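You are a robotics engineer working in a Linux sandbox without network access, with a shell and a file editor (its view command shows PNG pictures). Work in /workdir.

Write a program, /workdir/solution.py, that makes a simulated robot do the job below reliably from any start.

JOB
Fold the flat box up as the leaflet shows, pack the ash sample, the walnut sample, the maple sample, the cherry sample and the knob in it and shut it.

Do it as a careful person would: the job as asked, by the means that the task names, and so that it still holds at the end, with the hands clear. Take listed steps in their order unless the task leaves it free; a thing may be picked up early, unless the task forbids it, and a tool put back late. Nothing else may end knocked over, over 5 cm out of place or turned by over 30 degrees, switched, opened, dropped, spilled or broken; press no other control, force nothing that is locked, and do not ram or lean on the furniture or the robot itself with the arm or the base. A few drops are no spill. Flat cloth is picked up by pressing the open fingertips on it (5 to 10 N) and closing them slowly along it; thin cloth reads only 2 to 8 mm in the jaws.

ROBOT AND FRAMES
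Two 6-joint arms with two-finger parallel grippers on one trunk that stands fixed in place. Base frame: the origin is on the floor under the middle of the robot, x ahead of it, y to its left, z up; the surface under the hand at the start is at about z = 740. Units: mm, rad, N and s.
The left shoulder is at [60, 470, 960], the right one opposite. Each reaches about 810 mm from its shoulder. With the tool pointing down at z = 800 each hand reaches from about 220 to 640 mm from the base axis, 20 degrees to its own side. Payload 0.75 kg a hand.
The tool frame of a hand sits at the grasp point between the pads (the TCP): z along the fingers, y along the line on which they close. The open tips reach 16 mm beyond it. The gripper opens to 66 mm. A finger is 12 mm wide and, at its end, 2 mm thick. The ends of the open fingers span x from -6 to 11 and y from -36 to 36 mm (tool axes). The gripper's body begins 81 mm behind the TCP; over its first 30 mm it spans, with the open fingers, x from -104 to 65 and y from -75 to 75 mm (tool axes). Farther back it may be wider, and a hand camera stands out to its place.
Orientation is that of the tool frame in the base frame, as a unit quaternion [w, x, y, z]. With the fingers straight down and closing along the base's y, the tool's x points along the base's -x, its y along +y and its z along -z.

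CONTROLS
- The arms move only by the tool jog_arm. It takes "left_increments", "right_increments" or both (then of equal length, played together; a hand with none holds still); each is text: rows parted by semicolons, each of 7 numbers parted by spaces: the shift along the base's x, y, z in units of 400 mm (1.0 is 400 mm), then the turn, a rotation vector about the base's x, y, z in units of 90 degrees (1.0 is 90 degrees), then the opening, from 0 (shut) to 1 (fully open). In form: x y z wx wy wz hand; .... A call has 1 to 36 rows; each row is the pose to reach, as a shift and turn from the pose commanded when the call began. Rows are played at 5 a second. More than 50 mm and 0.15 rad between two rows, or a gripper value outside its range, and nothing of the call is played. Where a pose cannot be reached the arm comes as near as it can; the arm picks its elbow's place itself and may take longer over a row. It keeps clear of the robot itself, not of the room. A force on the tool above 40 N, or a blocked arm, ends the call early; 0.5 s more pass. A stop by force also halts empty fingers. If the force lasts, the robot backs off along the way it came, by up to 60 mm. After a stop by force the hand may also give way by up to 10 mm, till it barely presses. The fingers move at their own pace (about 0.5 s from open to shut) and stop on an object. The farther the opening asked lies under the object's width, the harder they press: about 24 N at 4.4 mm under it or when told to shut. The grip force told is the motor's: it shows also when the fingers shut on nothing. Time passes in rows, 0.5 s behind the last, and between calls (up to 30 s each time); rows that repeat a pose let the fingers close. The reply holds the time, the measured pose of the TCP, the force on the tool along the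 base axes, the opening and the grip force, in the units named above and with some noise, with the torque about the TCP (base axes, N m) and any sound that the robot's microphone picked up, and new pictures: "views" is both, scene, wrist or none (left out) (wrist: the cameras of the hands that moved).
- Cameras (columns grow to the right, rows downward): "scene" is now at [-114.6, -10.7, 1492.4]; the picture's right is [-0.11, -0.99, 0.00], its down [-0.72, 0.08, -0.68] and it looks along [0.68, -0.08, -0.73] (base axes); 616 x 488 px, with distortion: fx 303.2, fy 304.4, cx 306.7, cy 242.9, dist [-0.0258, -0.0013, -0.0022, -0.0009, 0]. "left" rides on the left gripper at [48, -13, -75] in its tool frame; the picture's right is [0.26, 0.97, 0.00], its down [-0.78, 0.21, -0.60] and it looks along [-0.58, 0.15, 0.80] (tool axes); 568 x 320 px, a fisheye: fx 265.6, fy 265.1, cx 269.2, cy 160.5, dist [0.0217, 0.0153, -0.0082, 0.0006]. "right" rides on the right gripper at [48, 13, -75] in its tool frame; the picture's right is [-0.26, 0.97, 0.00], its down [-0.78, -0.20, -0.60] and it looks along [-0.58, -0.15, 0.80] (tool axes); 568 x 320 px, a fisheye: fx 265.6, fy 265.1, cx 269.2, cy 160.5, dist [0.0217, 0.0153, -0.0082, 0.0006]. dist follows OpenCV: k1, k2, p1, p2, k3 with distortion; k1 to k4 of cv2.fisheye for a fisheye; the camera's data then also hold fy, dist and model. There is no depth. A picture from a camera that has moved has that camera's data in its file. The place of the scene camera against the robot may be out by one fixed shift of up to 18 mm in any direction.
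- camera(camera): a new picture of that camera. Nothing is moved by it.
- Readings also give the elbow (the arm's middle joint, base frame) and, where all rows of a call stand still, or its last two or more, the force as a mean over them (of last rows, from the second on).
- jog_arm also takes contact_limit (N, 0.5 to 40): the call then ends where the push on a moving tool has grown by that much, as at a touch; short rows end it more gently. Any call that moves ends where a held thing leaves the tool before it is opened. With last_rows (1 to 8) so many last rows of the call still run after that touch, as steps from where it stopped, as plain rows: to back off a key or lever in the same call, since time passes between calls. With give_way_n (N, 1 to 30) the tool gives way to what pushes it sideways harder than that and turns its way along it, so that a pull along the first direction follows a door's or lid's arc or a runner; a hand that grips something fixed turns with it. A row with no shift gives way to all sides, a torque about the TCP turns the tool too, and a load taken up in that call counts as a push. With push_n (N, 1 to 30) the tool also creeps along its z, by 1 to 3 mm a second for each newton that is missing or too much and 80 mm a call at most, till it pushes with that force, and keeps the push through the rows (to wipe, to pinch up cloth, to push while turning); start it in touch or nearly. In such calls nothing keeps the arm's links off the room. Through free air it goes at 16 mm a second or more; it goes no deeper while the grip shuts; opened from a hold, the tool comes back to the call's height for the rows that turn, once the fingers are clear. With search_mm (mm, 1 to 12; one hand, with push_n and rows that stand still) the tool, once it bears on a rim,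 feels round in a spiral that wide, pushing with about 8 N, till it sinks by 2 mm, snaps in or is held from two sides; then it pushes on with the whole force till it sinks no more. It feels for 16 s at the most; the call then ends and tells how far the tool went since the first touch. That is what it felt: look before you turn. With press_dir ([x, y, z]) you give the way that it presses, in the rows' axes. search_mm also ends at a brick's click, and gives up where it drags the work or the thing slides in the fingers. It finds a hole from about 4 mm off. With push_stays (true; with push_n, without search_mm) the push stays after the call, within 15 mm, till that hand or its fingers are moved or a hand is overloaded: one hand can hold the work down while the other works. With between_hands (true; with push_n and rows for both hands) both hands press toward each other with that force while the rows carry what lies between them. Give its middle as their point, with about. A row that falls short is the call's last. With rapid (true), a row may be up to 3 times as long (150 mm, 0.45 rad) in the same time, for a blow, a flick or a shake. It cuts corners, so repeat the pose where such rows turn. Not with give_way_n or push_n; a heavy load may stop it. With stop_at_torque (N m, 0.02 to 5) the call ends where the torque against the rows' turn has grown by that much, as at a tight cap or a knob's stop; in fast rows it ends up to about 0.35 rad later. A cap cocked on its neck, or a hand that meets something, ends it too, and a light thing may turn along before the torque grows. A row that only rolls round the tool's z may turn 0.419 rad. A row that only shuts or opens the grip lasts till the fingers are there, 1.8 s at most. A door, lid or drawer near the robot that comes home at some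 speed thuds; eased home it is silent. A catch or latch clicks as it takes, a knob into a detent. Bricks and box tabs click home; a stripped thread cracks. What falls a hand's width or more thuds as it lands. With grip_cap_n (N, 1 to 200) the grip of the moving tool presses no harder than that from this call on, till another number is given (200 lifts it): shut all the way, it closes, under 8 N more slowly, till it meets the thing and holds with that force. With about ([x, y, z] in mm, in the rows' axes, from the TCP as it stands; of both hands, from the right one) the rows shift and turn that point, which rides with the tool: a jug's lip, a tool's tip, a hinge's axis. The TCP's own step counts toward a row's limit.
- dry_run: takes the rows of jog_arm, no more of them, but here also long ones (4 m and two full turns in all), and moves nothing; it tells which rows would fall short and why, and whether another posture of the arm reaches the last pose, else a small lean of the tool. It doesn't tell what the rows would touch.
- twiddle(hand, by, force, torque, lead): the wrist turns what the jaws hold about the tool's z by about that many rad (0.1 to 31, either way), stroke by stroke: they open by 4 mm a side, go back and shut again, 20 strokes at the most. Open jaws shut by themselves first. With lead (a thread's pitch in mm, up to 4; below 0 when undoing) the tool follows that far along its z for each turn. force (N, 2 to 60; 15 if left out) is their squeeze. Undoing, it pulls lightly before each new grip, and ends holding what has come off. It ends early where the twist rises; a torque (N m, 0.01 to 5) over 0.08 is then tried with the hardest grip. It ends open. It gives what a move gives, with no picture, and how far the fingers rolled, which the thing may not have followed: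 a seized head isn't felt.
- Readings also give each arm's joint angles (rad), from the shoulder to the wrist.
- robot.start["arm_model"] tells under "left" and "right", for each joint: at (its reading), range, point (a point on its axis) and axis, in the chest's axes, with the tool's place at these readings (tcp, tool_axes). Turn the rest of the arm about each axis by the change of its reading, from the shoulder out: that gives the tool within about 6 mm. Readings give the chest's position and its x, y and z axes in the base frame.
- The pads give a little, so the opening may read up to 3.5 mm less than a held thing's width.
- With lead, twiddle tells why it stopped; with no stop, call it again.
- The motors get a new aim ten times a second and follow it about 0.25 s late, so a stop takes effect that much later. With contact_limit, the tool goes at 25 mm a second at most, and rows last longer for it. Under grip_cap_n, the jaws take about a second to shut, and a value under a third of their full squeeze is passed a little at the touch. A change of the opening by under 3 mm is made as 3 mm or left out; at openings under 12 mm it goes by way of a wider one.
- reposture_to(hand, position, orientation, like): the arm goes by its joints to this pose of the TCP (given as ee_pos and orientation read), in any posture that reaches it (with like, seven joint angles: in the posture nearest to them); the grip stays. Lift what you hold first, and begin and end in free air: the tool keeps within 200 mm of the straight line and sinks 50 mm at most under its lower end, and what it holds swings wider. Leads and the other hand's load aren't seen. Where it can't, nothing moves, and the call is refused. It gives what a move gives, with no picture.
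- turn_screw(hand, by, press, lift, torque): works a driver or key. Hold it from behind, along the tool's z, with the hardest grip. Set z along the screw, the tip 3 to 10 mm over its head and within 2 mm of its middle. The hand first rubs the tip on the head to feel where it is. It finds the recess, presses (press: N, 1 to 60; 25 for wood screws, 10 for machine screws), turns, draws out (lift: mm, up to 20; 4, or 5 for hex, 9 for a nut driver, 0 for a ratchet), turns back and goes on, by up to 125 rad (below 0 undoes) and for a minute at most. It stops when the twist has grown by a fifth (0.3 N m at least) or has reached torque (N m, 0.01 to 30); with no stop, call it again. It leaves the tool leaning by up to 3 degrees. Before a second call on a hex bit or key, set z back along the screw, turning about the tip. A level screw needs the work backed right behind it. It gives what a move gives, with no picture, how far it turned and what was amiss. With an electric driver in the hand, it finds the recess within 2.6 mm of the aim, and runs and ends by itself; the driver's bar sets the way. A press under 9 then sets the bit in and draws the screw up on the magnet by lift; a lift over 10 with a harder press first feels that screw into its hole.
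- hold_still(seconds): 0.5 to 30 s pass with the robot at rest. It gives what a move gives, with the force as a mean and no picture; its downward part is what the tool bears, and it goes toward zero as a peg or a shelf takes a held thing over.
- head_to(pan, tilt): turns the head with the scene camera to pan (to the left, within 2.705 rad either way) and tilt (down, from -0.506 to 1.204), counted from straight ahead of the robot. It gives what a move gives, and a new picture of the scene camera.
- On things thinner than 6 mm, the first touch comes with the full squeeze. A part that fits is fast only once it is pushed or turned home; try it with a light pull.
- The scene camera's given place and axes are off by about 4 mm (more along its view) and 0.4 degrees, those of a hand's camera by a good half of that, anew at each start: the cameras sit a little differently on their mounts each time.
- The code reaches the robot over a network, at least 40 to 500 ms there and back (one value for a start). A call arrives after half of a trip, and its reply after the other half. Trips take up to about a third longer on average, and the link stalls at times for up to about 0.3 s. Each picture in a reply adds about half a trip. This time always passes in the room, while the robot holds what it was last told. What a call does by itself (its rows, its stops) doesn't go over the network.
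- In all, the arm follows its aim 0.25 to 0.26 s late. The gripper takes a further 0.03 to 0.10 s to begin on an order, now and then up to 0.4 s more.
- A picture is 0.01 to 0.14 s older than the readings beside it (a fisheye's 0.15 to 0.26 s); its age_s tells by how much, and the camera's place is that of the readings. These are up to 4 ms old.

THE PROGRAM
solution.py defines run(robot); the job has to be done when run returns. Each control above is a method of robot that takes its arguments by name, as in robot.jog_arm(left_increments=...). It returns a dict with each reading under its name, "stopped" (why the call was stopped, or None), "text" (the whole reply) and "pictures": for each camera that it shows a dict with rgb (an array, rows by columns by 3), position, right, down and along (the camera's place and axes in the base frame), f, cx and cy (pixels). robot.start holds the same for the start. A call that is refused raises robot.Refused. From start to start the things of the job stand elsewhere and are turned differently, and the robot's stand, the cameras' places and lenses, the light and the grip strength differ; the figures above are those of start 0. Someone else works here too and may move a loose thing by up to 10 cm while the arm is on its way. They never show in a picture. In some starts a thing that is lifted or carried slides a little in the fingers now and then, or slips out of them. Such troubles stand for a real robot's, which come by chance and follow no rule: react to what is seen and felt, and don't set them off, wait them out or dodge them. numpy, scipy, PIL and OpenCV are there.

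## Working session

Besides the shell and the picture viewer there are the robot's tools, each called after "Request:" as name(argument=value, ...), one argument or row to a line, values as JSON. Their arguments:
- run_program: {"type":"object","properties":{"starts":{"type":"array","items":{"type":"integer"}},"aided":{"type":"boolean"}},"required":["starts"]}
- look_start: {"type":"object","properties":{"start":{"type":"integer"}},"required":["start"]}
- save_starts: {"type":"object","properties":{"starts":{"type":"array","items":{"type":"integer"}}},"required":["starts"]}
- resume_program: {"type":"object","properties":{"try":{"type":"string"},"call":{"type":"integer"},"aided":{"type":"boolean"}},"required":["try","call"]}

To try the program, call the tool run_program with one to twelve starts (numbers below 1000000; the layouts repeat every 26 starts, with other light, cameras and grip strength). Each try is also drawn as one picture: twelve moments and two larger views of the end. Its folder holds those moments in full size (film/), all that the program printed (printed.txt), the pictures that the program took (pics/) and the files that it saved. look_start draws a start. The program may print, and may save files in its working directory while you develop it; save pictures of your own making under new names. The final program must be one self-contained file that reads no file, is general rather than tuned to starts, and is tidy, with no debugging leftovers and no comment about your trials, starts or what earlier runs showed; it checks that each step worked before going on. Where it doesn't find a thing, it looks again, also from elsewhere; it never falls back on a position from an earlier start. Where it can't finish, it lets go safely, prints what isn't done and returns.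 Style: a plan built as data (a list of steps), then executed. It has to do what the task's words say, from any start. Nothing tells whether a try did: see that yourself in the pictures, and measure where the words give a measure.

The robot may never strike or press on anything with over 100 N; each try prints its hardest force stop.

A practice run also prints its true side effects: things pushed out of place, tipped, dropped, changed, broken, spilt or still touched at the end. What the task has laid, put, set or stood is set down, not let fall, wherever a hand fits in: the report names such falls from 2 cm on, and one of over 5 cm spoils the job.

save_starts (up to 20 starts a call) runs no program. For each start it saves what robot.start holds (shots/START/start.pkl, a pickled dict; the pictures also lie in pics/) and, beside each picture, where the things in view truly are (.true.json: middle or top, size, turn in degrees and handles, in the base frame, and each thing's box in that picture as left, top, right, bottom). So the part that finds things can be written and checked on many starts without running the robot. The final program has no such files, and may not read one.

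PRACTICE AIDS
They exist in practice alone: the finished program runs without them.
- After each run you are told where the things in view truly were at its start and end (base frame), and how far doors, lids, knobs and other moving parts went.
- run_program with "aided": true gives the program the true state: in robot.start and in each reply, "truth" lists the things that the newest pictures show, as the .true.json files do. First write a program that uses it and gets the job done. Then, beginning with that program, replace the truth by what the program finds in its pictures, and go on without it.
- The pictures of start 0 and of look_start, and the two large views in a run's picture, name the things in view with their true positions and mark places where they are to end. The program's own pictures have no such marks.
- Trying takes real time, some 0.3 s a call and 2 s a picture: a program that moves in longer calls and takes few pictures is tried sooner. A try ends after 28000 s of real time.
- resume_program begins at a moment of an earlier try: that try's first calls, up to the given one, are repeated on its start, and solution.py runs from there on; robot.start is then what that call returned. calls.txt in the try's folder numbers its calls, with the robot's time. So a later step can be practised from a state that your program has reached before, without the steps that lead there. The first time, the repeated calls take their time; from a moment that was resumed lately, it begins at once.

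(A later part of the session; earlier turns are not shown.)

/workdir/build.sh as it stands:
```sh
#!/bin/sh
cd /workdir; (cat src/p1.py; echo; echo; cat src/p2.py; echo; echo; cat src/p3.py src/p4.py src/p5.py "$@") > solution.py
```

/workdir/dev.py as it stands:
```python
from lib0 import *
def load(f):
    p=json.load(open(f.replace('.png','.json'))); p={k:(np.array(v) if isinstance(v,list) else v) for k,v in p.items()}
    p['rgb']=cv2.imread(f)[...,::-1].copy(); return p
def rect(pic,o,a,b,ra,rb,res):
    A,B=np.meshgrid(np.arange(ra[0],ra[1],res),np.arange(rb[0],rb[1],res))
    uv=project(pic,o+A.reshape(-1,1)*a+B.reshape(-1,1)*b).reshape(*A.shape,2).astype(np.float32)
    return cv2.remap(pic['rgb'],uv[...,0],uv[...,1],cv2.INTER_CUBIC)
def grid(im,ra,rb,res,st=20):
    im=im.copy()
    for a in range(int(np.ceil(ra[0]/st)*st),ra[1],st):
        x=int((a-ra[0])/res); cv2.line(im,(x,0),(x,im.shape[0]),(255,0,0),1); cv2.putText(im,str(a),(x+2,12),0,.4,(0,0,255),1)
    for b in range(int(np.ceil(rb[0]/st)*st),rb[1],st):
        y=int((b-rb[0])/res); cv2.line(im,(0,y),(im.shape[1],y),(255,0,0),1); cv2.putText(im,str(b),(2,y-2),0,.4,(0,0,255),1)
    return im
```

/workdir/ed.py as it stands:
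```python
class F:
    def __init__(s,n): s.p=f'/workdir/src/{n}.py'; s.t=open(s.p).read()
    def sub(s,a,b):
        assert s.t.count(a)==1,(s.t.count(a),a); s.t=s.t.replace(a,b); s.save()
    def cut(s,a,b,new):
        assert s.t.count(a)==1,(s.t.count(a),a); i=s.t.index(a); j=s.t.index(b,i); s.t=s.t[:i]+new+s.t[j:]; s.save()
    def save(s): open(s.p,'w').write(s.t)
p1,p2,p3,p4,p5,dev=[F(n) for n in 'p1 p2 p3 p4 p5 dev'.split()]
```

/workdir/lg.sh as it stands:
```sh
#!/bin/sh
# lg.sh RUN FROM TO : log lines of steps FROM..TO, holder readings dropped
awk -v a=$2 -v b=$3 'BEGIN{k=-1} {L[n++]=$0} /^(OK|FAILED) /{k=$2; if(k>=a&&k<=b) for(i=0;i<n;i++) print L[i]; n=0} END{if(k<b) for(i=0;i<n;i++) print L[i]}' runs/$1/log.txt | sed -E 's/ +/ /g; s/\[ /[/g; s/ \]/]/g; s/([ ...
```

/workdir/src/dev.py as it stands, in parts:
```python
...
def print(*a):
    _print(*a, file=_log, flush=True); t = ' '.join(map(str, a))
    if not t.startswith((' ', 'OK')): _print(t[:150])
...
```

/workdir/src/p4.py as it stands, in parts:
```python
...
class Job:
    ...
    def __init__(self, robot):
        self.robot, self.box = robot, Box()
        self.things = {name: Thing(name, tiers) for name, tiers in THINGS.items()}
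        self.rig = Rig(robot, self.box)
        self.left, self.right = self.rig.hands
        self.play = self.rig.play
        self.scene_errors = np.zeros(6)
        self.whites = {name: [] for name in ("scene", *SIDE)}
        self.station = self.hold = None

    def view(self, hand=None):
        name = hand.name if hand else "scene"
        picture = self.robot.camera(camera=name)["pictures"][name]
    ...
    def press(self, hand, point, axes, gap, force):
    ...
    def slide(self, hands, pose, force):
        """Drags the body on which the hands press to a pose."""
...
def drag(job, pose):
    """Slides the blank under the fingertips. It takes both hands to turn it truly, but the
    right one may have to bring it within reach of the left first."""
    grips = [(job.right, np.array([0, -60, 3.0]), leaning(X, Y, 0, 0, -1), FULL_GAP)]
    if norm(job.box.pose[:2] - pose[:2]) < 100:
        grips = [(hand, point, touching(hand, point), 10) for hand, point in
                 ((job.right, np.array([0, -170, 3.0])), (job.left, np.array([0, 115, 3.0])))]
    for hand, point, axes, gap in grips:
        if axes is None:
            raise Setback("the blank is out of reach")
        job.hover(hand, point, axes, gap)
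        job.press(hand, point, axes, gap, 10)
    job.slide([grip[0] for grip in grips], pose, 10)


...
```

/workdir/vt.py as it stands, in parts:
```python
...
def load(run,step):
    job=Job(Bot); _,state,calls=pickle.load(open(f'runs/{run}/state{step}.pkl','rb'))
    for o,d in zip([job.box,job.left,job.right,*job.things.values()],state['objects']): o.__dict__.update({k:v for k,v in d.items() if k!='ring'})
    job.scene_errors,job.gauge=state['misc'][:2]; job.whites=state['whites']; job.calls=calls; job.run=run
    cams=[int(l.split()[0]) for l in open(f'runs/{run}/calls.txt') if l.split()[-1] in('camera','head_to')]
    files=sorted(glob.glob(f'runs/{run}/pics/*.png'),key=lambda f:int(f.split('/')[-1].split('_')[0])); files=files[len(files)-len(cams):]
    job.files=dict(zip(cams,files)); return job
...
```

```bash
cd /workdir && cat src/p2.py
```

```text
# ---------------------------------------------------------------- the arms

SIDE = {"left": 1, "right": -1}
LOWEST = np.array([-3.054, -1.815, 0.035, -3.054, -1.832, -3.054])
HIGHEST = np.array([3.054, 1.221, 3.106, 3.054, 2.199, 3.054])
UPPER_ARM, FOREARM, HAND = np.array([59.5, 0, 300]), 300.0, 199.8
TIP = np.array([2.5, 0, 16])
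STIFFNESS = np.array([65, 265, 227, 15, 72, 10])        # of the joints, N m / rad
LAG = np.array([5.5, 11, 7.5, 3, 2, 4.5]) / 1000        # behind a command, from friction
SAG = np.array([0, -17, -9, 0, -3, 0]) / 1000           # command that offsets the arm's weight
FULL_GAP = 66

# How far off the readings may be: joint offsets, a shift and a turn in the base frame, and the
# shift and turn of the hand's camera on its mount.
ARM_DOUBT = np.repeat([0.02, 0.04, 8, 0.012, 2.5, 0.004], 3)


def shoulder(name):
    return np.array([60, 470 * SIDE[name], 960.0])


def forward(name, q):
    """The TCP and the tool's axes at joint angles q."""
    s = -SIDE[name]
    axes = spin(Z * s * q[0]) @ spin(Y * q[1])
    elbow = shoulder(name) + axes @ UPPER_ARM
    axes = axes @ spin(Y * q[2])
    wrist = elbow + axes[:, 2] * FOREARM
    axes = axes @ spin(Z * s * q[3]) @ spin(Y * q[4]) @ spin(Z * s * q[5])
    return wrist + axes[:, 2] * HAND, axes


def inverse(name, tcp, axes):
    """Joint angles for a pose, with the wrist bent down; None beyond the arm's reach."""
    s = -SIDE[name]
    w = tcp - HAND * axes[:, 2] - shoulder(name)
    upper, offset = norm(UPPER_ARM), np.arctan2(UPPER_ARM[0], UPPER_ARM[2])
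    c = (w @ w - upper ** 2 - FOREARM ** 2) / (2 * upper * FOREARM)
    if abs(c) > 1:
        return None
    waist, bend = np.arctan2(w[1], w[0]), np.arccos(c)
    lift = (np.arctan2(norm(w[:2]), w[2]) - offset
            - np.arctan2(FOREARM * np.sin(bend), upper + FOREARM * c))
    m = (spin(Z * waist) @ spin(Y * (lift + bend + offset))).T @ axes
    return np.array([s * waist, lift, bend + offset, s * np.arctan2(m[1, 2], m[0, 2]),
                     np.arccos(np.clip(m[2, 2], -1, 1)), s * np.arctan2(m[2, 1], -m[2, 0])])


def true_pose(name, q, errors):
    tcp, axes = forward(name, q + errors[:6])
    return tcp + errors[6:9], spin(errors[9:12]) @ axes


def jacobian(place, q):
    return np.array([place(q + step) - place(q) for step in np.eye(6) * 1e-4]).T * 1e4


def block(*spans):
    """Points on the faces of a block."""
    ticks = [np.linspace(lo, hi, int(np.ceil((hi - lo) / 12)) + 1) for lo, hi in spans]
    points = np.array(np.meshgrid(*ticks)).reshape(3, -1).T
    return points[np.any([np.isin(points[:, i], spans[i]) for i in range(3)], axis=0)]


GRIPPER = np.vstack([block((-25, 25), (-75, 75), (-119, -72)),
                     block((25, 65), (-30, 30), (-105, -72)),
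                     block((-104, -25), (-28, 28), (-150, -100)),
                     block((-35, 35), (-35, 35), (-200, -119))])
FINGER = np.array([(x, y, 16 - d) for d in (0, 4, 9, 16, 24, 34, 46, 60, 74, 88)
                   for x in np.linspace(-2.5 - min(d, 50) * 0.49, 7.5 + min(d, 60) * 0.22, 3)
                   for y in (0, 2 + min(d, 50) * 0.49)])

Row = namedtuple("Row", "tcp axes gap q")


class Hand:
    """Queues rows for one arm. Its targets are true places of the fingertips: between them
    (finger 0), or at the inner face of one finger (1 or -1, along the tool's y). Places,
    orientations and forces are given in the axes of the body that the hand works on."""

    def __init__(self, name, reply, body):
        self.name, self.body, self.errors = name, body, np.zeros(18)
        self.rows, self.sag, self.lag = [], SAG.copy(), np.zeros(6)
        self.read(reply)
        self.q, self.gap, self.force = self.measured, self.width, NO_FORCE
        self.command = forward(name, self.q)

    def read(self, reply):
        q = np.delete(np.array(reply[f"{self.name}_joint angles"]), 2)
        miss = reply[f"{self.name}_ee_pos"] - forward(self.name, q)[0]
        self.measured = q + np.linalg.pinv(jacobian(lambda a: forward(self.name, a)[0], q)) @ miss
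        self.width = reply[f"{self.name}_finger_gap"]

    def pose(self, q, finger=0, gap=0):
        tcp, axes = true_pose(self.name, q, self.errors)
        return self.body.local(tcp + axes @ (TIP + Y * finger * gap / 2)), self.body.axes.T @ axes

    def aim(self, finger=0):
        return self.pose(self.q, finger, self.gap)

    def now(self, finger=0):
        return self.pose(self.measured, finger, self.width)[0]

    def push(self):
        """The force that the fingertips exert, judged by how far they trail their aim."""
        moves = jacobian(lambda q: self.pose(q)[0], self.q)
        compliance = moves @ (moves / STIFFNESS).T / 1000
        return self.force + np.linalg.solve(compliance, self.aim()[0] - self.now())

    def solve(self, point, axes, finger=0, gap=0):
        point, axes = self.body.at(*point), self.body.axes @ axes
        tcp = point - axes @ (TIP + Y * finger * gap / 2) - self.errors[6:9]
        q = inverse(self.name, tcp, spin(-self.errors[9:12]) @ axes)
        if q is None or ((q - self.errors[:6] - LOWEST) * (HIGHEST - q + self.errors[:6]) < 0).any():
            raise Setback(f"the {self.name} hand cannot reach {point.round()}")
        return q - self.errors[:6]

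    def reaches(self, point, axes):
        """Whether the arm takes this pose with room to spare."""
        try:
            q = self.solve(point, axes)
        except Setback:
            return False
        return q[1] < 1.15 and q[2] > 0.5 and 0.25 < q[4] < 2.1 and np.abs(q[[3, 5]]).max() < 2.9

    def outline(self, q, gap):
        """Points on the gripper, and points along the middle of the arm's links."""
        tcp, axes = true_pose(self.name, q, self.errors)
        finger = FINGER + Y * gap / 2
        root = shoulder(self.name)
        elbow = root + spin(-Z * SIDE[self.name] * q[0]) @ spin(Y * q[1]) @ UPPER_ARM
        links = np.vstack([np.linspace(tcp - HAND * axes[:, 2], elbow, 16),
                           np.linspace(elbow, root, 10)])
        return tcp + np.vstack([finger, finger * [1, -1, 1], GRIPPER]) @ axes.T, links

    def queue(self, q, gap, force, finger=0):
        """One row, commanded so far beyond q that the soft joints exert the force there."""
        self.lag = np.clip(self.lag + (q - self.q) / 0.002, -1, 1)
        self.q, self.gap, self.force = q, gap, force
        command = q + self.sag + LAG * self.lag
        if force.any():
            command += force @ jacobian(lambda a: self.pose(a, finger, gap)[0], q) / STIFFNESS / 1000
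        self.rows.append(Row(*forward(self.name, command), gap, q))

    def line(self, point=None, axes=None, gap=None, force=None, finger=0, step=8, rows=1):
        """Straight to a pose, gap and force; what is left out stays as it is."""
        (point0, axes0), gap0, force0 = self.aim(finger), self.gap, self.force
        shift = np.zeros(3) if point is None else point - point0
        twist = np.zeros(3) if axes is None else turn(axes, axes0)
        gap, force = gap0 if gap is None else gap, force0 if force is None else force
        rows = int(np.ceil(max(rows, norm(shift) / step, norm(twist) * 100 / min(step, 12))))
        for t in np.arange(1, rows + 1) / rows:
            opening = gap0 + (gap - gap0) * t
            q = self.solve(point0 + shift * t, spin(twist * t) @ axes0, finger, opening)
            self.queue(q, opening, force0 + (force - force0) * t, finger)

    def by(self, shift, **how):
        self.line(self.aim()[0] + shift, **how)

    def swing(self, point, axes, gap=None, finger=0):
        """By the joints to a pose."""
        gap = self.gap if gap is None else gap
        self.sweep(self.solve(point, axes, finger, gap), gap)

    def sweep(self, q, gap):
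        start = self.q
        poses = [forward(self.name, a) for a in np.linspace(start, q, 11)]
        rows = max(max(norm(a[0] - b[0]) / 4, norm(turn(a[1], b[1])) / 0.0125)
                   for a, b in zip(poses, poses[1:]))
        for a in np.linspace(start, q, int(max(rows, np.abs(q - start).max() / 0.2)) + 2)[1:]:
            self.queue(a, gap, NO_FORCE)


class Rig:
    """Plays the queued rows of both hands and keeps track of what has been commanded."""

    def __init__(self, robot, body):
        self.robot = robot
        self.hands = [Hand(name, robot.start, body) for name in SIDE]
        self.calls = self.clicks = 0

    def take(self, reply):
        self.calls += 1
        for hand in self.hands:
            hand.read(reply)
        self.clicks += sum(line.count("click") for line in reply["text"].splitlines()
                           if line.startswith("heard"))

    def room(self, rows):
        """The distance between the two arms."""
        (a, links_a), (b, links_b) = [hand.outline(row.q, row.gap)
                                      for hand, row in zip(self.hands, rows)]
        a, links_a = cKDTree(a), cKDTree(links_a)
        return min(a.query(b)[0].min(), a.query(links_b)[0].min() - 40,
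                   links_a.query(b)[0].min() - 40, links_a.query(links_b)[0].min() - 80)

    def play(self, hold=1, settle=False, loaded=False, **options):
        """With settle, the hands end in free air, and learn how far they rest off their aim.
        Card may leave the fingers on the way; a thing that they are loaded with may not."""
        moving = [hand for hand in self.hands if hand.rows]
        queues = [hand.rows or [Row(*hand.command, hand.gap, hand.q)] for hand in self.hands]
        count = max(len(queue) for queue in queues) + hold
        todo = [[queue[min(k, len(queue) - 1)] for queue in queues] for k in range(count)]
        for hand in moving:
            hand.rows = []
        if min(self.room(rows) for rows in todo[::-3]) < 2:
            raise Setback("the arms would meet")
        named = moving
        while todo:
            todo = self.divided(todo)
            part, todo = todo[:36], todo[36:]
            reply = self.send(part, named, options)
            if reply["stopped"]:
                self.yielded()
                if loaded or "held thing" not in reply["stopped"]:
                    raise Setback(reply["stopped"])
                row = int(re.search(r"row (\d+)", reply["stopped"] + " row 1").group(1))
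                done = min(row, len(part)) - 1
                todo, named = [part[done]] + part[done:] + todo, self.hands
        for hand in moving:
            if norm(hand.aim()[0] - hand.now()) > 60:
                raise Setback(f"the {hand.name} hand did not get where it was sent")
            if settle:
                hand.sag += (hand.q - hand.measured) * [0.8, 0.8, 0.8, 0.4, 0.6, 0.4]

    def divided(self, todo):
        """The same path in rows that are short enough for the robot."""
        short, before = [], [hand.command for hand in self.hands]
        for rows in todo:
            steps = [(a[0], a[1], b.tcp - a[0], turn(b.axes, a[1]), b) for a, b in zip(before, rows)]
            n = int(max(max(norm(step[2]) / 48, norm(step[3]) / 0.145) for step in steps)) + 1
            short += [[row._replace(tcp=tcp + shift * k / n, axes=spin(twist * k / n) @ axes)
                       for tcp, axes, shift, twist, row in steps] for k in range(1, n + 1)]
            before = rows
        return short

    def send(self, part, named, options):
        increments = {}
        for hand, rows in zip(self.hands, zip(*part)):
            if hand in named:
                tcp, axes = hand.command
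                table = [[*(row.tcp - tcp) / 400, *turn(row.axes, axes) / (np.pi / 2),
                          np.clip(row.gap / FULL_GAP, 0, 1)] for row in rows]
                increments[f"{hand.name}_increments"] = "; ".join(
                    " ".join(f"{value:.5f}" for value in line) for line in table)
        reply = self.robot.jog_arm(**increments, **options)
        for hand, row in zip(self.hands, part[-1]):
            hand.command = row[:2]
        self.take(reply)
        return reply

    def yielded(self):
        """A stop leaves both arms commanded to where they were, and those in the air sink a little."""
        for hand in self.hands:
            sunk = np.minimum(hand.sag + LAG, 0) * [0, 1, 1, 0, 0, 0] * (hand.force[2] > -8)
            hand.command = forward(hand.name, hand.measured + sunk)

    def home(self):
        """Both arms by their joints to poses clear of the table, which fixes their commands anew."""
        for hand in self.hands:
            tcp, axes = np.array([330, 330 * SIDE[hand.name], 1050.0]), pointing(0)
            q = inverse(hand.name, tcp, axes)
            self.take(self.robot.reposture_to(
                hand=hand.name, position=tcp.tolist(), like=np.insert(q, 2, 0).tolist(),
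                orientation=np.roll(Rotation.from_matrix(axes).as_quat(), 1).tolist()))
            hand.rows, hand.sag, hand.force = [], SAG.copy(), NO_FORCE
            hand.command, hand.q = (tcp, axes), q - SAG
```

```bash
cd /workdir && for r in runs/06[0-8]_*; do [ -f $r/log.txt ] && ./lg.sh ${r#runs/} 2 2 | awk -v r=${r#runs/} '/ r\[[-0-9.]+ -(1[67][0-9]|5[0-9]|6[0-9])[.0-9]* (6|7)[0-9][.0-9]*\] d/ && !/l\[/ {n++} END{printf "%s:%d ", r, n}'; done; echo; ./lg.sh 068_start1002 0 0 | head -2; W=150 ./lg.sh 068_start1002 2 2 | sed -n 90,112p
```

```text
060_start33:0 060_start35:3 060_start36:3 060_start37:4 060_start39:4 060_start41:3 060_start42:3 060_start43:0 060_start46:5 060_start47:3 060_start48:2 060_start49:4 061_start33:4 061_start39:4 061_start43:3 061_start50:3 061_start51:3 061_start52:3 061_start55:2 061_start57:4 061_start60:3 061_start64:3 061_start66:5 061_start71:5 062_start66:5 062_start79:3 062_start80:3 062_start82:3 062_start84:3 062_start87:3 062_start88:3 062_start89:3 062_start93:3 062_start94:3 064_start104:3 064_start111:3 064_start72:0 064_start73:3 064_start74:2 064_start75:4 064_start84:2 064_start89:3 068_start1000:3 068_start1001:4 068_start1002:7 068_start1003:3 068_start1004:3 068_start1005:3 068_start1006:4 068_start1007:4 068_start1008:4 068_start1042:3 068_start1055:3 068_start72:4 
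 5 l[-510.3 465.5 296.6] d[-1.5 0.2 2.6] g66 [443.1 -173.8 -37.9]
 6 r[95.2 -83 183.5] d[1.2 0.4 0.5] g66 
 270 l[1.7 116.1 14.1] d[1.7 1.1 -0.9] g10 
 271 l[0.7 115.8 7.4] d[0.7 0.8 0.4] g10 
 272 l[-0.4 114.8 2.3] d[-0.4 -0.2 -0.7] g10 
 273 l[-3.7 113.1 2.5] d[-3.3 -1.7 -0.5] g11 r[-3.5 -169.6 5] d[-3.2 0.7 2] g10 [441 -59.8 -2.4]
 274 l[-7.5 113.1 2.6] d[-7.1 -1.7 -0.4] g11 r[-3.6 -169.6 4.9] d[-3.3 0.8 1.9] g10 
 275 l[-6.8 112 2.4] d[-6.5 -2.8 -0.6] g11 r[-1.6 -168.5 4.7] d[-1.3 1.9 1.7] g10 
 276 l[-6.4 112.1 2.4] d[-6 -2.7 -0.6] g10 r[-1.5 -168.4 4.7] d[-1.2 2 1.7] g10 
 277 l[-2.7 110.2 2.4] d[-2.3 -4.6 -0.6] g10 r[0.8 -167.6 4.8] d[1 2.7 1.8] g10 [443 -59.6 -2.4]
 278 l[-4.7 109.5 69.4] d[-2 -0.7 -3.6] g10 r[0 -168.6 72] d[-0.8 -0.9 -1] g10 
 279 l[-107.3 394.2 160.7] d[0.9 -0 3.9] g66 
 280 r[-105.6 -273.7 163.2] d[1.6 -1.8 2] g66 
 282 l[41 19.4 65] d[-4 -0.6 -8] g66 
 285 l[40.4 17.8 16.3] d[-4.6 -2.2 -2.7] g66 
 286 l[44.3 19 10.5] d[-0.7 -1 -0.5] g66 
 287 l[45.5 18.6 7.4] d[0.5 -1.4 0.4] g66 
 look288 [441.8 -54.2 -2.3] err[-2 0.5 0.1] fit[242]/[3] ns 0/0
 289 r[-118.2 5.7 43.9] d[-2.6 0.7 -2.8] g66 
 292 r[-117.4 4.8 14.6] d[-1.8 -0.2 0.9] g66 
 293 r[-118.9 2.5 4.3] d[-3.4 -2.5 -1.5] g66 
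 294 l[43.4 19.5 6.9] d[-1.9 -0.4 -0.1] g64 r[-109.7 5.6 5.4] d[-0.2 0.6 3.7] g66 
 295 l[43.4 19.6 6.9] d[-1.9 -0.3 -0.1] g65 r[-109.8 5.6 5.5] d[-0.1 0.6 -0.2] g66 
 296 l[43.5 19.5 6.9] d[-1.8 -0.4 -0.1] g65 r[-109.8 5.5 6] d[-0.4 0.5 -4.1] g66 
 297 l[43.6 19.8 6.8] d[-1.6 -0.1 -0.2] g65 r[-109.8 5.5 8] d[-1.3 0.5 -7.3] g66 ns=3 
```

```bash
cd /workdir && W=150 ./lg.sh 068_start1002 13 13 | head -24; W=150 ./lg.sh 068_start1007 19 20 | head -50
```

```text
 549 r[-85.2 -448.7 165.3] d[1.9 0.2 4.1] g66 
 550 l[-105.1 219.8 160.1] d[0.6 2.9 3.3] g66 
 look551 [425.4 120.1 -1.5] err[-2.3 -0.3 0] fit[235]/[2] nbe 95/90
 552 l[30.1 -201.3 65.2] d[-4.9 -1.3 -7.8] g20 
 look554 l [426.2 120 -1.6] err[-1.6 -0.2 0] fit[197 37]/[3 2] nbe 95/90
 555 l[30.9 -202.4 18.4] d[-4.1 -2.4 -0.8] g20 
 556 l[34.9 -200 10.2] d[-0.1 0 -1] g20 
 557 l[36.6 -199.2 5.8] d[1.6 0.8 -1.4] g20 
 look558 [425.5 120.4 -1.6] err[-1.8 -0.3 -0.1] fit[170]/[3] nw 0/0 nbe 95/90
 559 r[-103.1 -217 42.3] d[-0.8 -2 -4.4] g66 
 look561 r [425.4 120.5 -1.6] err[-2 -0.2 0] fit[128 45]/[3 3] nbe 95/90
 562 r[-102.3 -214.7 13.3] d[0.1 0.3 -0.5] g66 
 563 r[-102.4 -215.1 6.8] d[-0.1 -0.1 1] g66 
 564 l[35.5 -199.1 5.6] d[-0.2 1.4 -1.6] g18 r[-96.4 -214.5 5.1] d[-0.1 0.5 3.4] g66 [426.7 116.5 -1.6]
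 565 l[34.7 -199.1 5.8] d[-1 1.4 -1.4] g19 r[-96.6 -214.7 5.6] d[-0.2 0.3 0.4] g66 
 566 l[34.8 -199.1 5.8] d[-0.9 1.4 -1.4] g19 r[-96.6 -214.7 6] d[-0.4 0.3 -2.8] g66 
 567 l[34.9 -199.2 5.7] d[-0.8 1.3 -1.5] g19 r[-96.6 -214.6 9.8] d[-1.1 0.4 -3.3] g66 nw=6 
 568 l[34.6 -199.1 5.7] d[-1.1 1.4 -1.5] g19 r[-95.9 -214.8 14.8] d[-2.3 0.2 -4.6] g66 nw=13 
 569 l[34.3 -199.1 5.8] d[-1.4 1.4 -1.4] g19 r[-56.9 -232.8 27.4] d[34 -17.8 2.2] g66 nw=0 
 570 l[35.6 -198.9 5.6] d[-0.1 1.6 -1.6] g20 r[-112.2 -215.7 5.2] d[-0.2 -0.7 -0.8] g66 
 571 l[32.2 -199.2 5.3] d[-3.5 1.3 -1.9] g19 r[-110.9 -212 4.2] d[-13.9 3 1.2] g66 [424.7 116.5 -1.6]
 lift571 squeeze 9 rest 0 hinge [-87.7 -215 2.7] 
fold the near wing: the finger does not get to the edge of the card
 572 r[-114.4 -210.8 102.6] d[-0.1 0.1 -1.4] g66 
 631 l[-95.2 208.4 160.1] d[2.3 3 3.6] g66 
 634 l[-27.4 -0.7 69.8] d[-2.4 -0.7 -7.2] g66 
 636 l[2.7 -3.7 36.7] d[2.7 -3.7 -2.3] g66 
 637 l[3.4 -2.1 24.4] d[3.4 -2.1 -0.6] g66 
 638 l[0.3 -2.7 6.9] d[0.3 -2.7 -3.1] g66 
 639 l[1 -0.9 5.8] d[1 -0.9 -1.2] g47 
 640 l[-2.1 0.1 71.6] d[-3.1 0.1 0.8] g47 
 641 l[0.1 0.2 48.8] d[-1 0.2 1.1] g47 
 642 l[0.3 -0.8 29.5] d[-0.7 -0.8 -0.3] g47 
 643 l[1 -1.5 21.9] d[-0 -1.5 -0.9] g47 
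 644 l[1.2 -1.1 15.3] d[0.2 -1.1 -0.5] g47 
 645 l[2.1 -0.5 10.3] d[1.1 -0.5 0.5] g47 
 646 l[2.3 -0.2 6.6] d[1.3 -0.2 2.8] g47 
 647 l[2.6 -1.1 7.3] d[1.6 -1.1 0.7] g53 
 648 l[3.6 1.5 82.1] d[2.6 1.5 0.5] g53 
OK 19 pack the maple sample call 648 t 1181.8 cpu 1 
 649 l[-93.3 204.4 161] d[4 -1 4.6] g66 
 look650 [423.1 133.1 0.2] err[-1.4 2.1 0.3] fit[264]/[0] 
pack the cherry sample: the box has moved
 652 l[-90.4 202 261.8] d[3.2 -0.4 0.8] g66 
 653 r[-86.6 -464.5 264.9] d[3 0.8 -1.2] g66 
 654 l[-96.3 206.5 155.3] d[0.6 1.2 -1.2] g66 
 655 r[-100 -465.7 158.6] d[-1.3 -0.9 -0.4] g66 
 658 l[-95.7 205.1 157.6] d[1.2 -0.2 1.2] g66 
 659 r[-98.5 -463.9 159.5] d[0.2 0.8 0.4] g66 
 661 l[-0.7 86.1 93.9] d[-0.7 -1.9 -1.1] g40 
 look663 l [422.5 131.7 0.2] err[-1.8 0.8 0.4] fit[255 33]/[0 3] fbe 95/90
 664 l[-1.6 88.1 24.2] d[-1.6 0.1 -0.8] g8 iw=92 
 665 l[0.5 90.1 24.6] d[0.5 2.1 -0.4] g8 [423.7 120.1 -0.7]
 666 l[-2.6 86.4 89.3] d[-2.6 -1.6 -0.7] g33 wt=88 [423.6 115.6 -0.9]
 667 l[-96.6 215.6 158.2] d[-0.2 -0.7 1.8] g66 
 look668 [421.3 119.6 -0.7] err[-1.1 2.1 0.2] fit[273]/[0] fbe 95/90
 look669 [421.2 119.6 -0.7] err[-1.1 2.1 0.3] fit[272]/[0] fbe 95/90
 671 l[-24 -0.5 76] d[1 -0.5 -1] g66 
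 673 l[-0.3 1.4 39.1] d[-0.3 1.4 0.1] g66 
 674 l[0.7 -0.8 24.4] d[0.7 -0.8 -0.6] g66 
 675 l[1.3 0.1 10.1] d[1.3 0.1 0.1] g66 
 676 l[0.7 -1.1 6.3] d[0.7 -1.1 -0.7] g47 
 677 l[-1.1 -1 68.4] d[-1.8 -1 -2.9] g47 
 678 l[1.1 -0.2 47.6] d[0.4 -0.2 -0.7] g47 
 679 l[1 -0.9 29.7] d[0.3 -0.9 -0.6] g47 
 680 l[1.1 -1 24.6] d[0.4 -1 1.3] g47 
 681 l[1.1 -1.3 16.1] d[0.4 -1.3 -0.2] g47 
 682 l[1.1 -1.1 10] d[0.4 -1.1 -0.3] g47 
 683 l[1.4 -0.8 6.9] d[0.7 -0.8 2.6] g47 
 684 l[0.2 -1.8 7.2] d[-0.5 -1.8 0.2] g53 
 685 l[0.5 0.2 81.6] d[-0.2 0.2 -0.4] g53 
OK 20 pack the cherry sample call 685 t 1244.6 cpu 1 wt=88 iw=91
```

```bash
cd /workdir && python3 - <<'E'
from vt import *
job=load('068_start1002',1)
ns=[n for n in job.files if 150<n<282]
print([(n,job.files[n].split('/')[-1]) for n in ns])
sc=[n for n in ns if 'scene' in job.files[n]]
pick=[sc[i] for i in (0,2,4,5,8,-1)]
im=Image.new('RGB',(616*3,488*2))
for i,n in enumerate(pick): im.paste(Image.open(job.files[n]),(616*(i%3),488*(i//3)))
im.resize((1500,792)).save('/tmp/m.png'); print(pick)
E
```

```text
[(151, '180_scene.png'), (152, '181_scene.png'), (153, '182_scene.png'), (155, '184_scene.png'), (156, '185_right.png'), (167, '197_scene.png'), (169, '199_scene.png'), (170, '200_right.png'), (175, '205_scene.png'), (176, '206_left.png'), (188, '219_scene.png'), (190, '221_scene.png'), (191, '222_right.png'), (196, '227_scene.png'), (197, '228_left.png'), (209, '241_scene.png'), (211, '243_scene.png'), (212, '244_right.png'), (217, '249_scene.png'), (218, '250_left.png'), (230, '263_scene.png'), (232, '265_scene.png'), (233, '266_right.png'), (238, '271_scene.png'), (239, '272_left.png'), (251, '284_scene.png'), (260, '293_scene.png'), (262, '295_scene.png'), (263, '296_right.png'), (268, '301_scene.png'), (269, '302_left.png'),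 (281, '314_scene.png')]
[151, 153, 167, 169, 190, 281]
```

View /tmp/m.png

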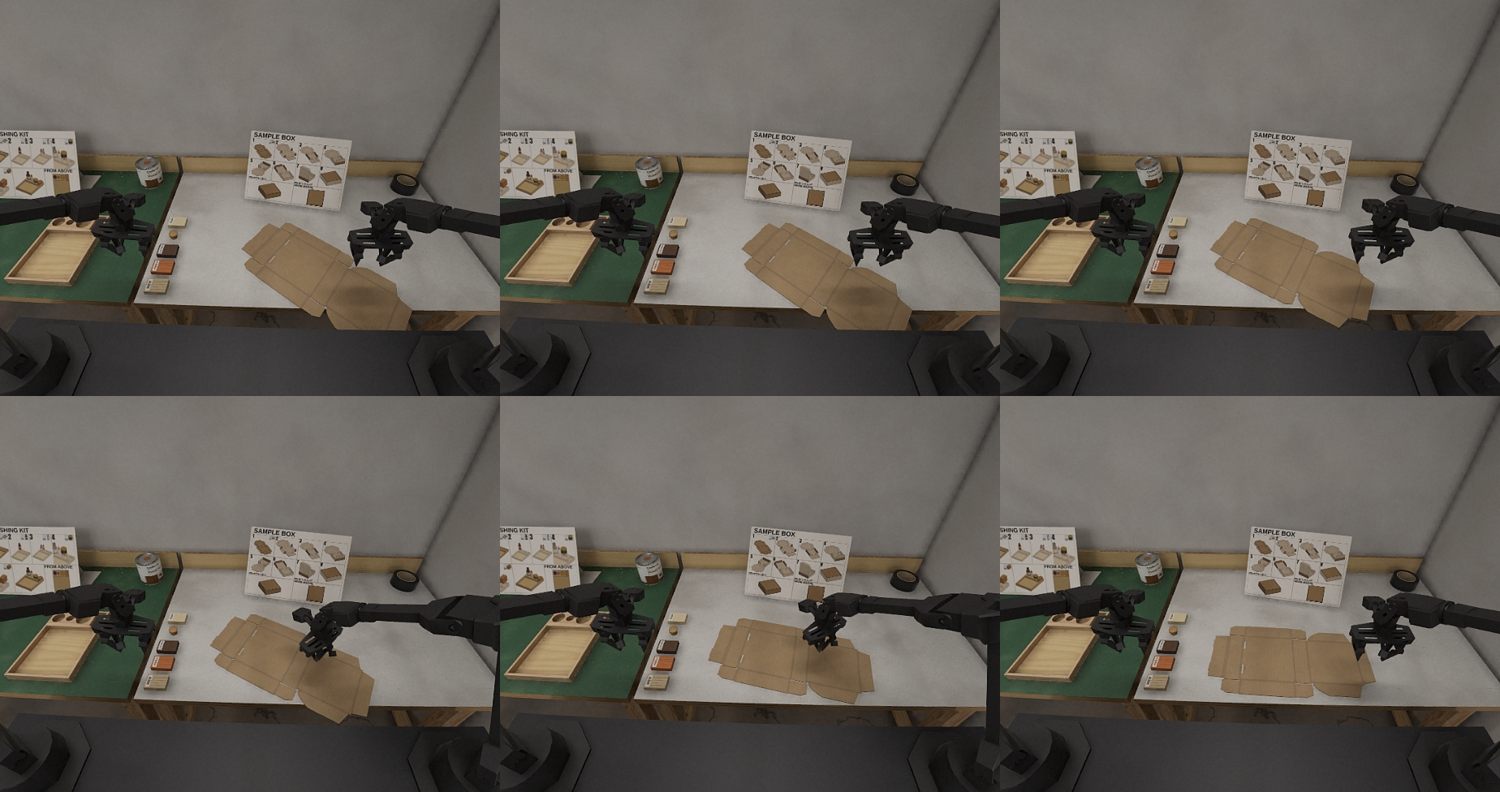

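```bash
cd /workdir && cat mk.py | head -60
```

```text
import sys,glob,base64,subprocess,argparse,pickle
a=argparse.ArgumentParser(); a.add_argument('--last',type=int,default=99); a.add_argument('--steps',type=int,default=99); a.add_argument('--pics',default=''); a.add_argument('--attempts',type=int); a.add_argument('--resume',nargs=2,action='append',default=[]); a.add_argument('--extra',default=''); a=a.parse_args()
subprocess.run(['./build.sh','src/dev.py']+a.extra.split()); st={}
for run,k in a.resume:
    d=open(f'runs/{run}/state{k}.pkl','rb').read(); n=pickle.loads(d)[2]; t=[float(l.split()[1]) for l in open(f'runs/{run}/calls.txt') if l.split()[0]==str(n)][0]
    st[t]=base64.b64encode(d); print('resume',run,'call',n,'t',t)
open('solution.py','a').write(f'\nSTATES={st!r}\nLAST={a.last}\nSTEPS={a.steps}\nPICS=[{a.pics}]\nVERBOSE=False\n'+f'ATTEMPTS={a.attempts}\n')
```

```bash
cd /workdir && python3 - <<'E'
from ed import *
p4.sub('''    """Slides the blank under the fingertips. It takes both hands to turn it truly, but the
    right one may have to bring it within reach of the left first."""
''','''    """Slides the blank under the fingertips, which press harder if it keeps lagging behind. It takes
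    both hands to turn it truly, but the right one may have to bring it within reach of the left first."""
    job.drags += 1
    force = np.clip(4 + 3 * job.drags, 10, 19)
''')
p4.sub('''        job.press(hand, point, axes, gap, 10)
    job.slide([grip[0] for grip in grips], pose, 10)''','''        job.press(hand, point, axes, gap, force)
    job.slide([grip[0] for grip in grips], pose, force)''')
p4.sub('''        self.station = self.hold = None

    def view''','''        self.station = self.hold = None
        self.drags = 0

    def view''')
E
./build.sh && python3 mock.py fold 0 0 0 | tail -4; python3 mk.py --last 2
```

```text
shut the lid           1075 swing-box=-1.32(flap) swing-z=94.1 swing-thing=77.75(0) room=19.33 -x=-525.53 elbow=1.04 wrist=0.6 -lift=-0.92
SETBACK the lid does not stay shut
shut the lid           1113 swing-box=15.52(lid) swing-z=95.75 swing-thing=77.75(0) room=63.37 -x=-525.39 elbow=1.27 wrist=0.6 -lift=-0.83
shut the lid           1126 swing-box=24.67(lid) swing-z=98.04 swing-thing=76.04(1) room=360.1 -x=-525.39 elbow=1.49 wrist=1.06 -lift=-0.6
```

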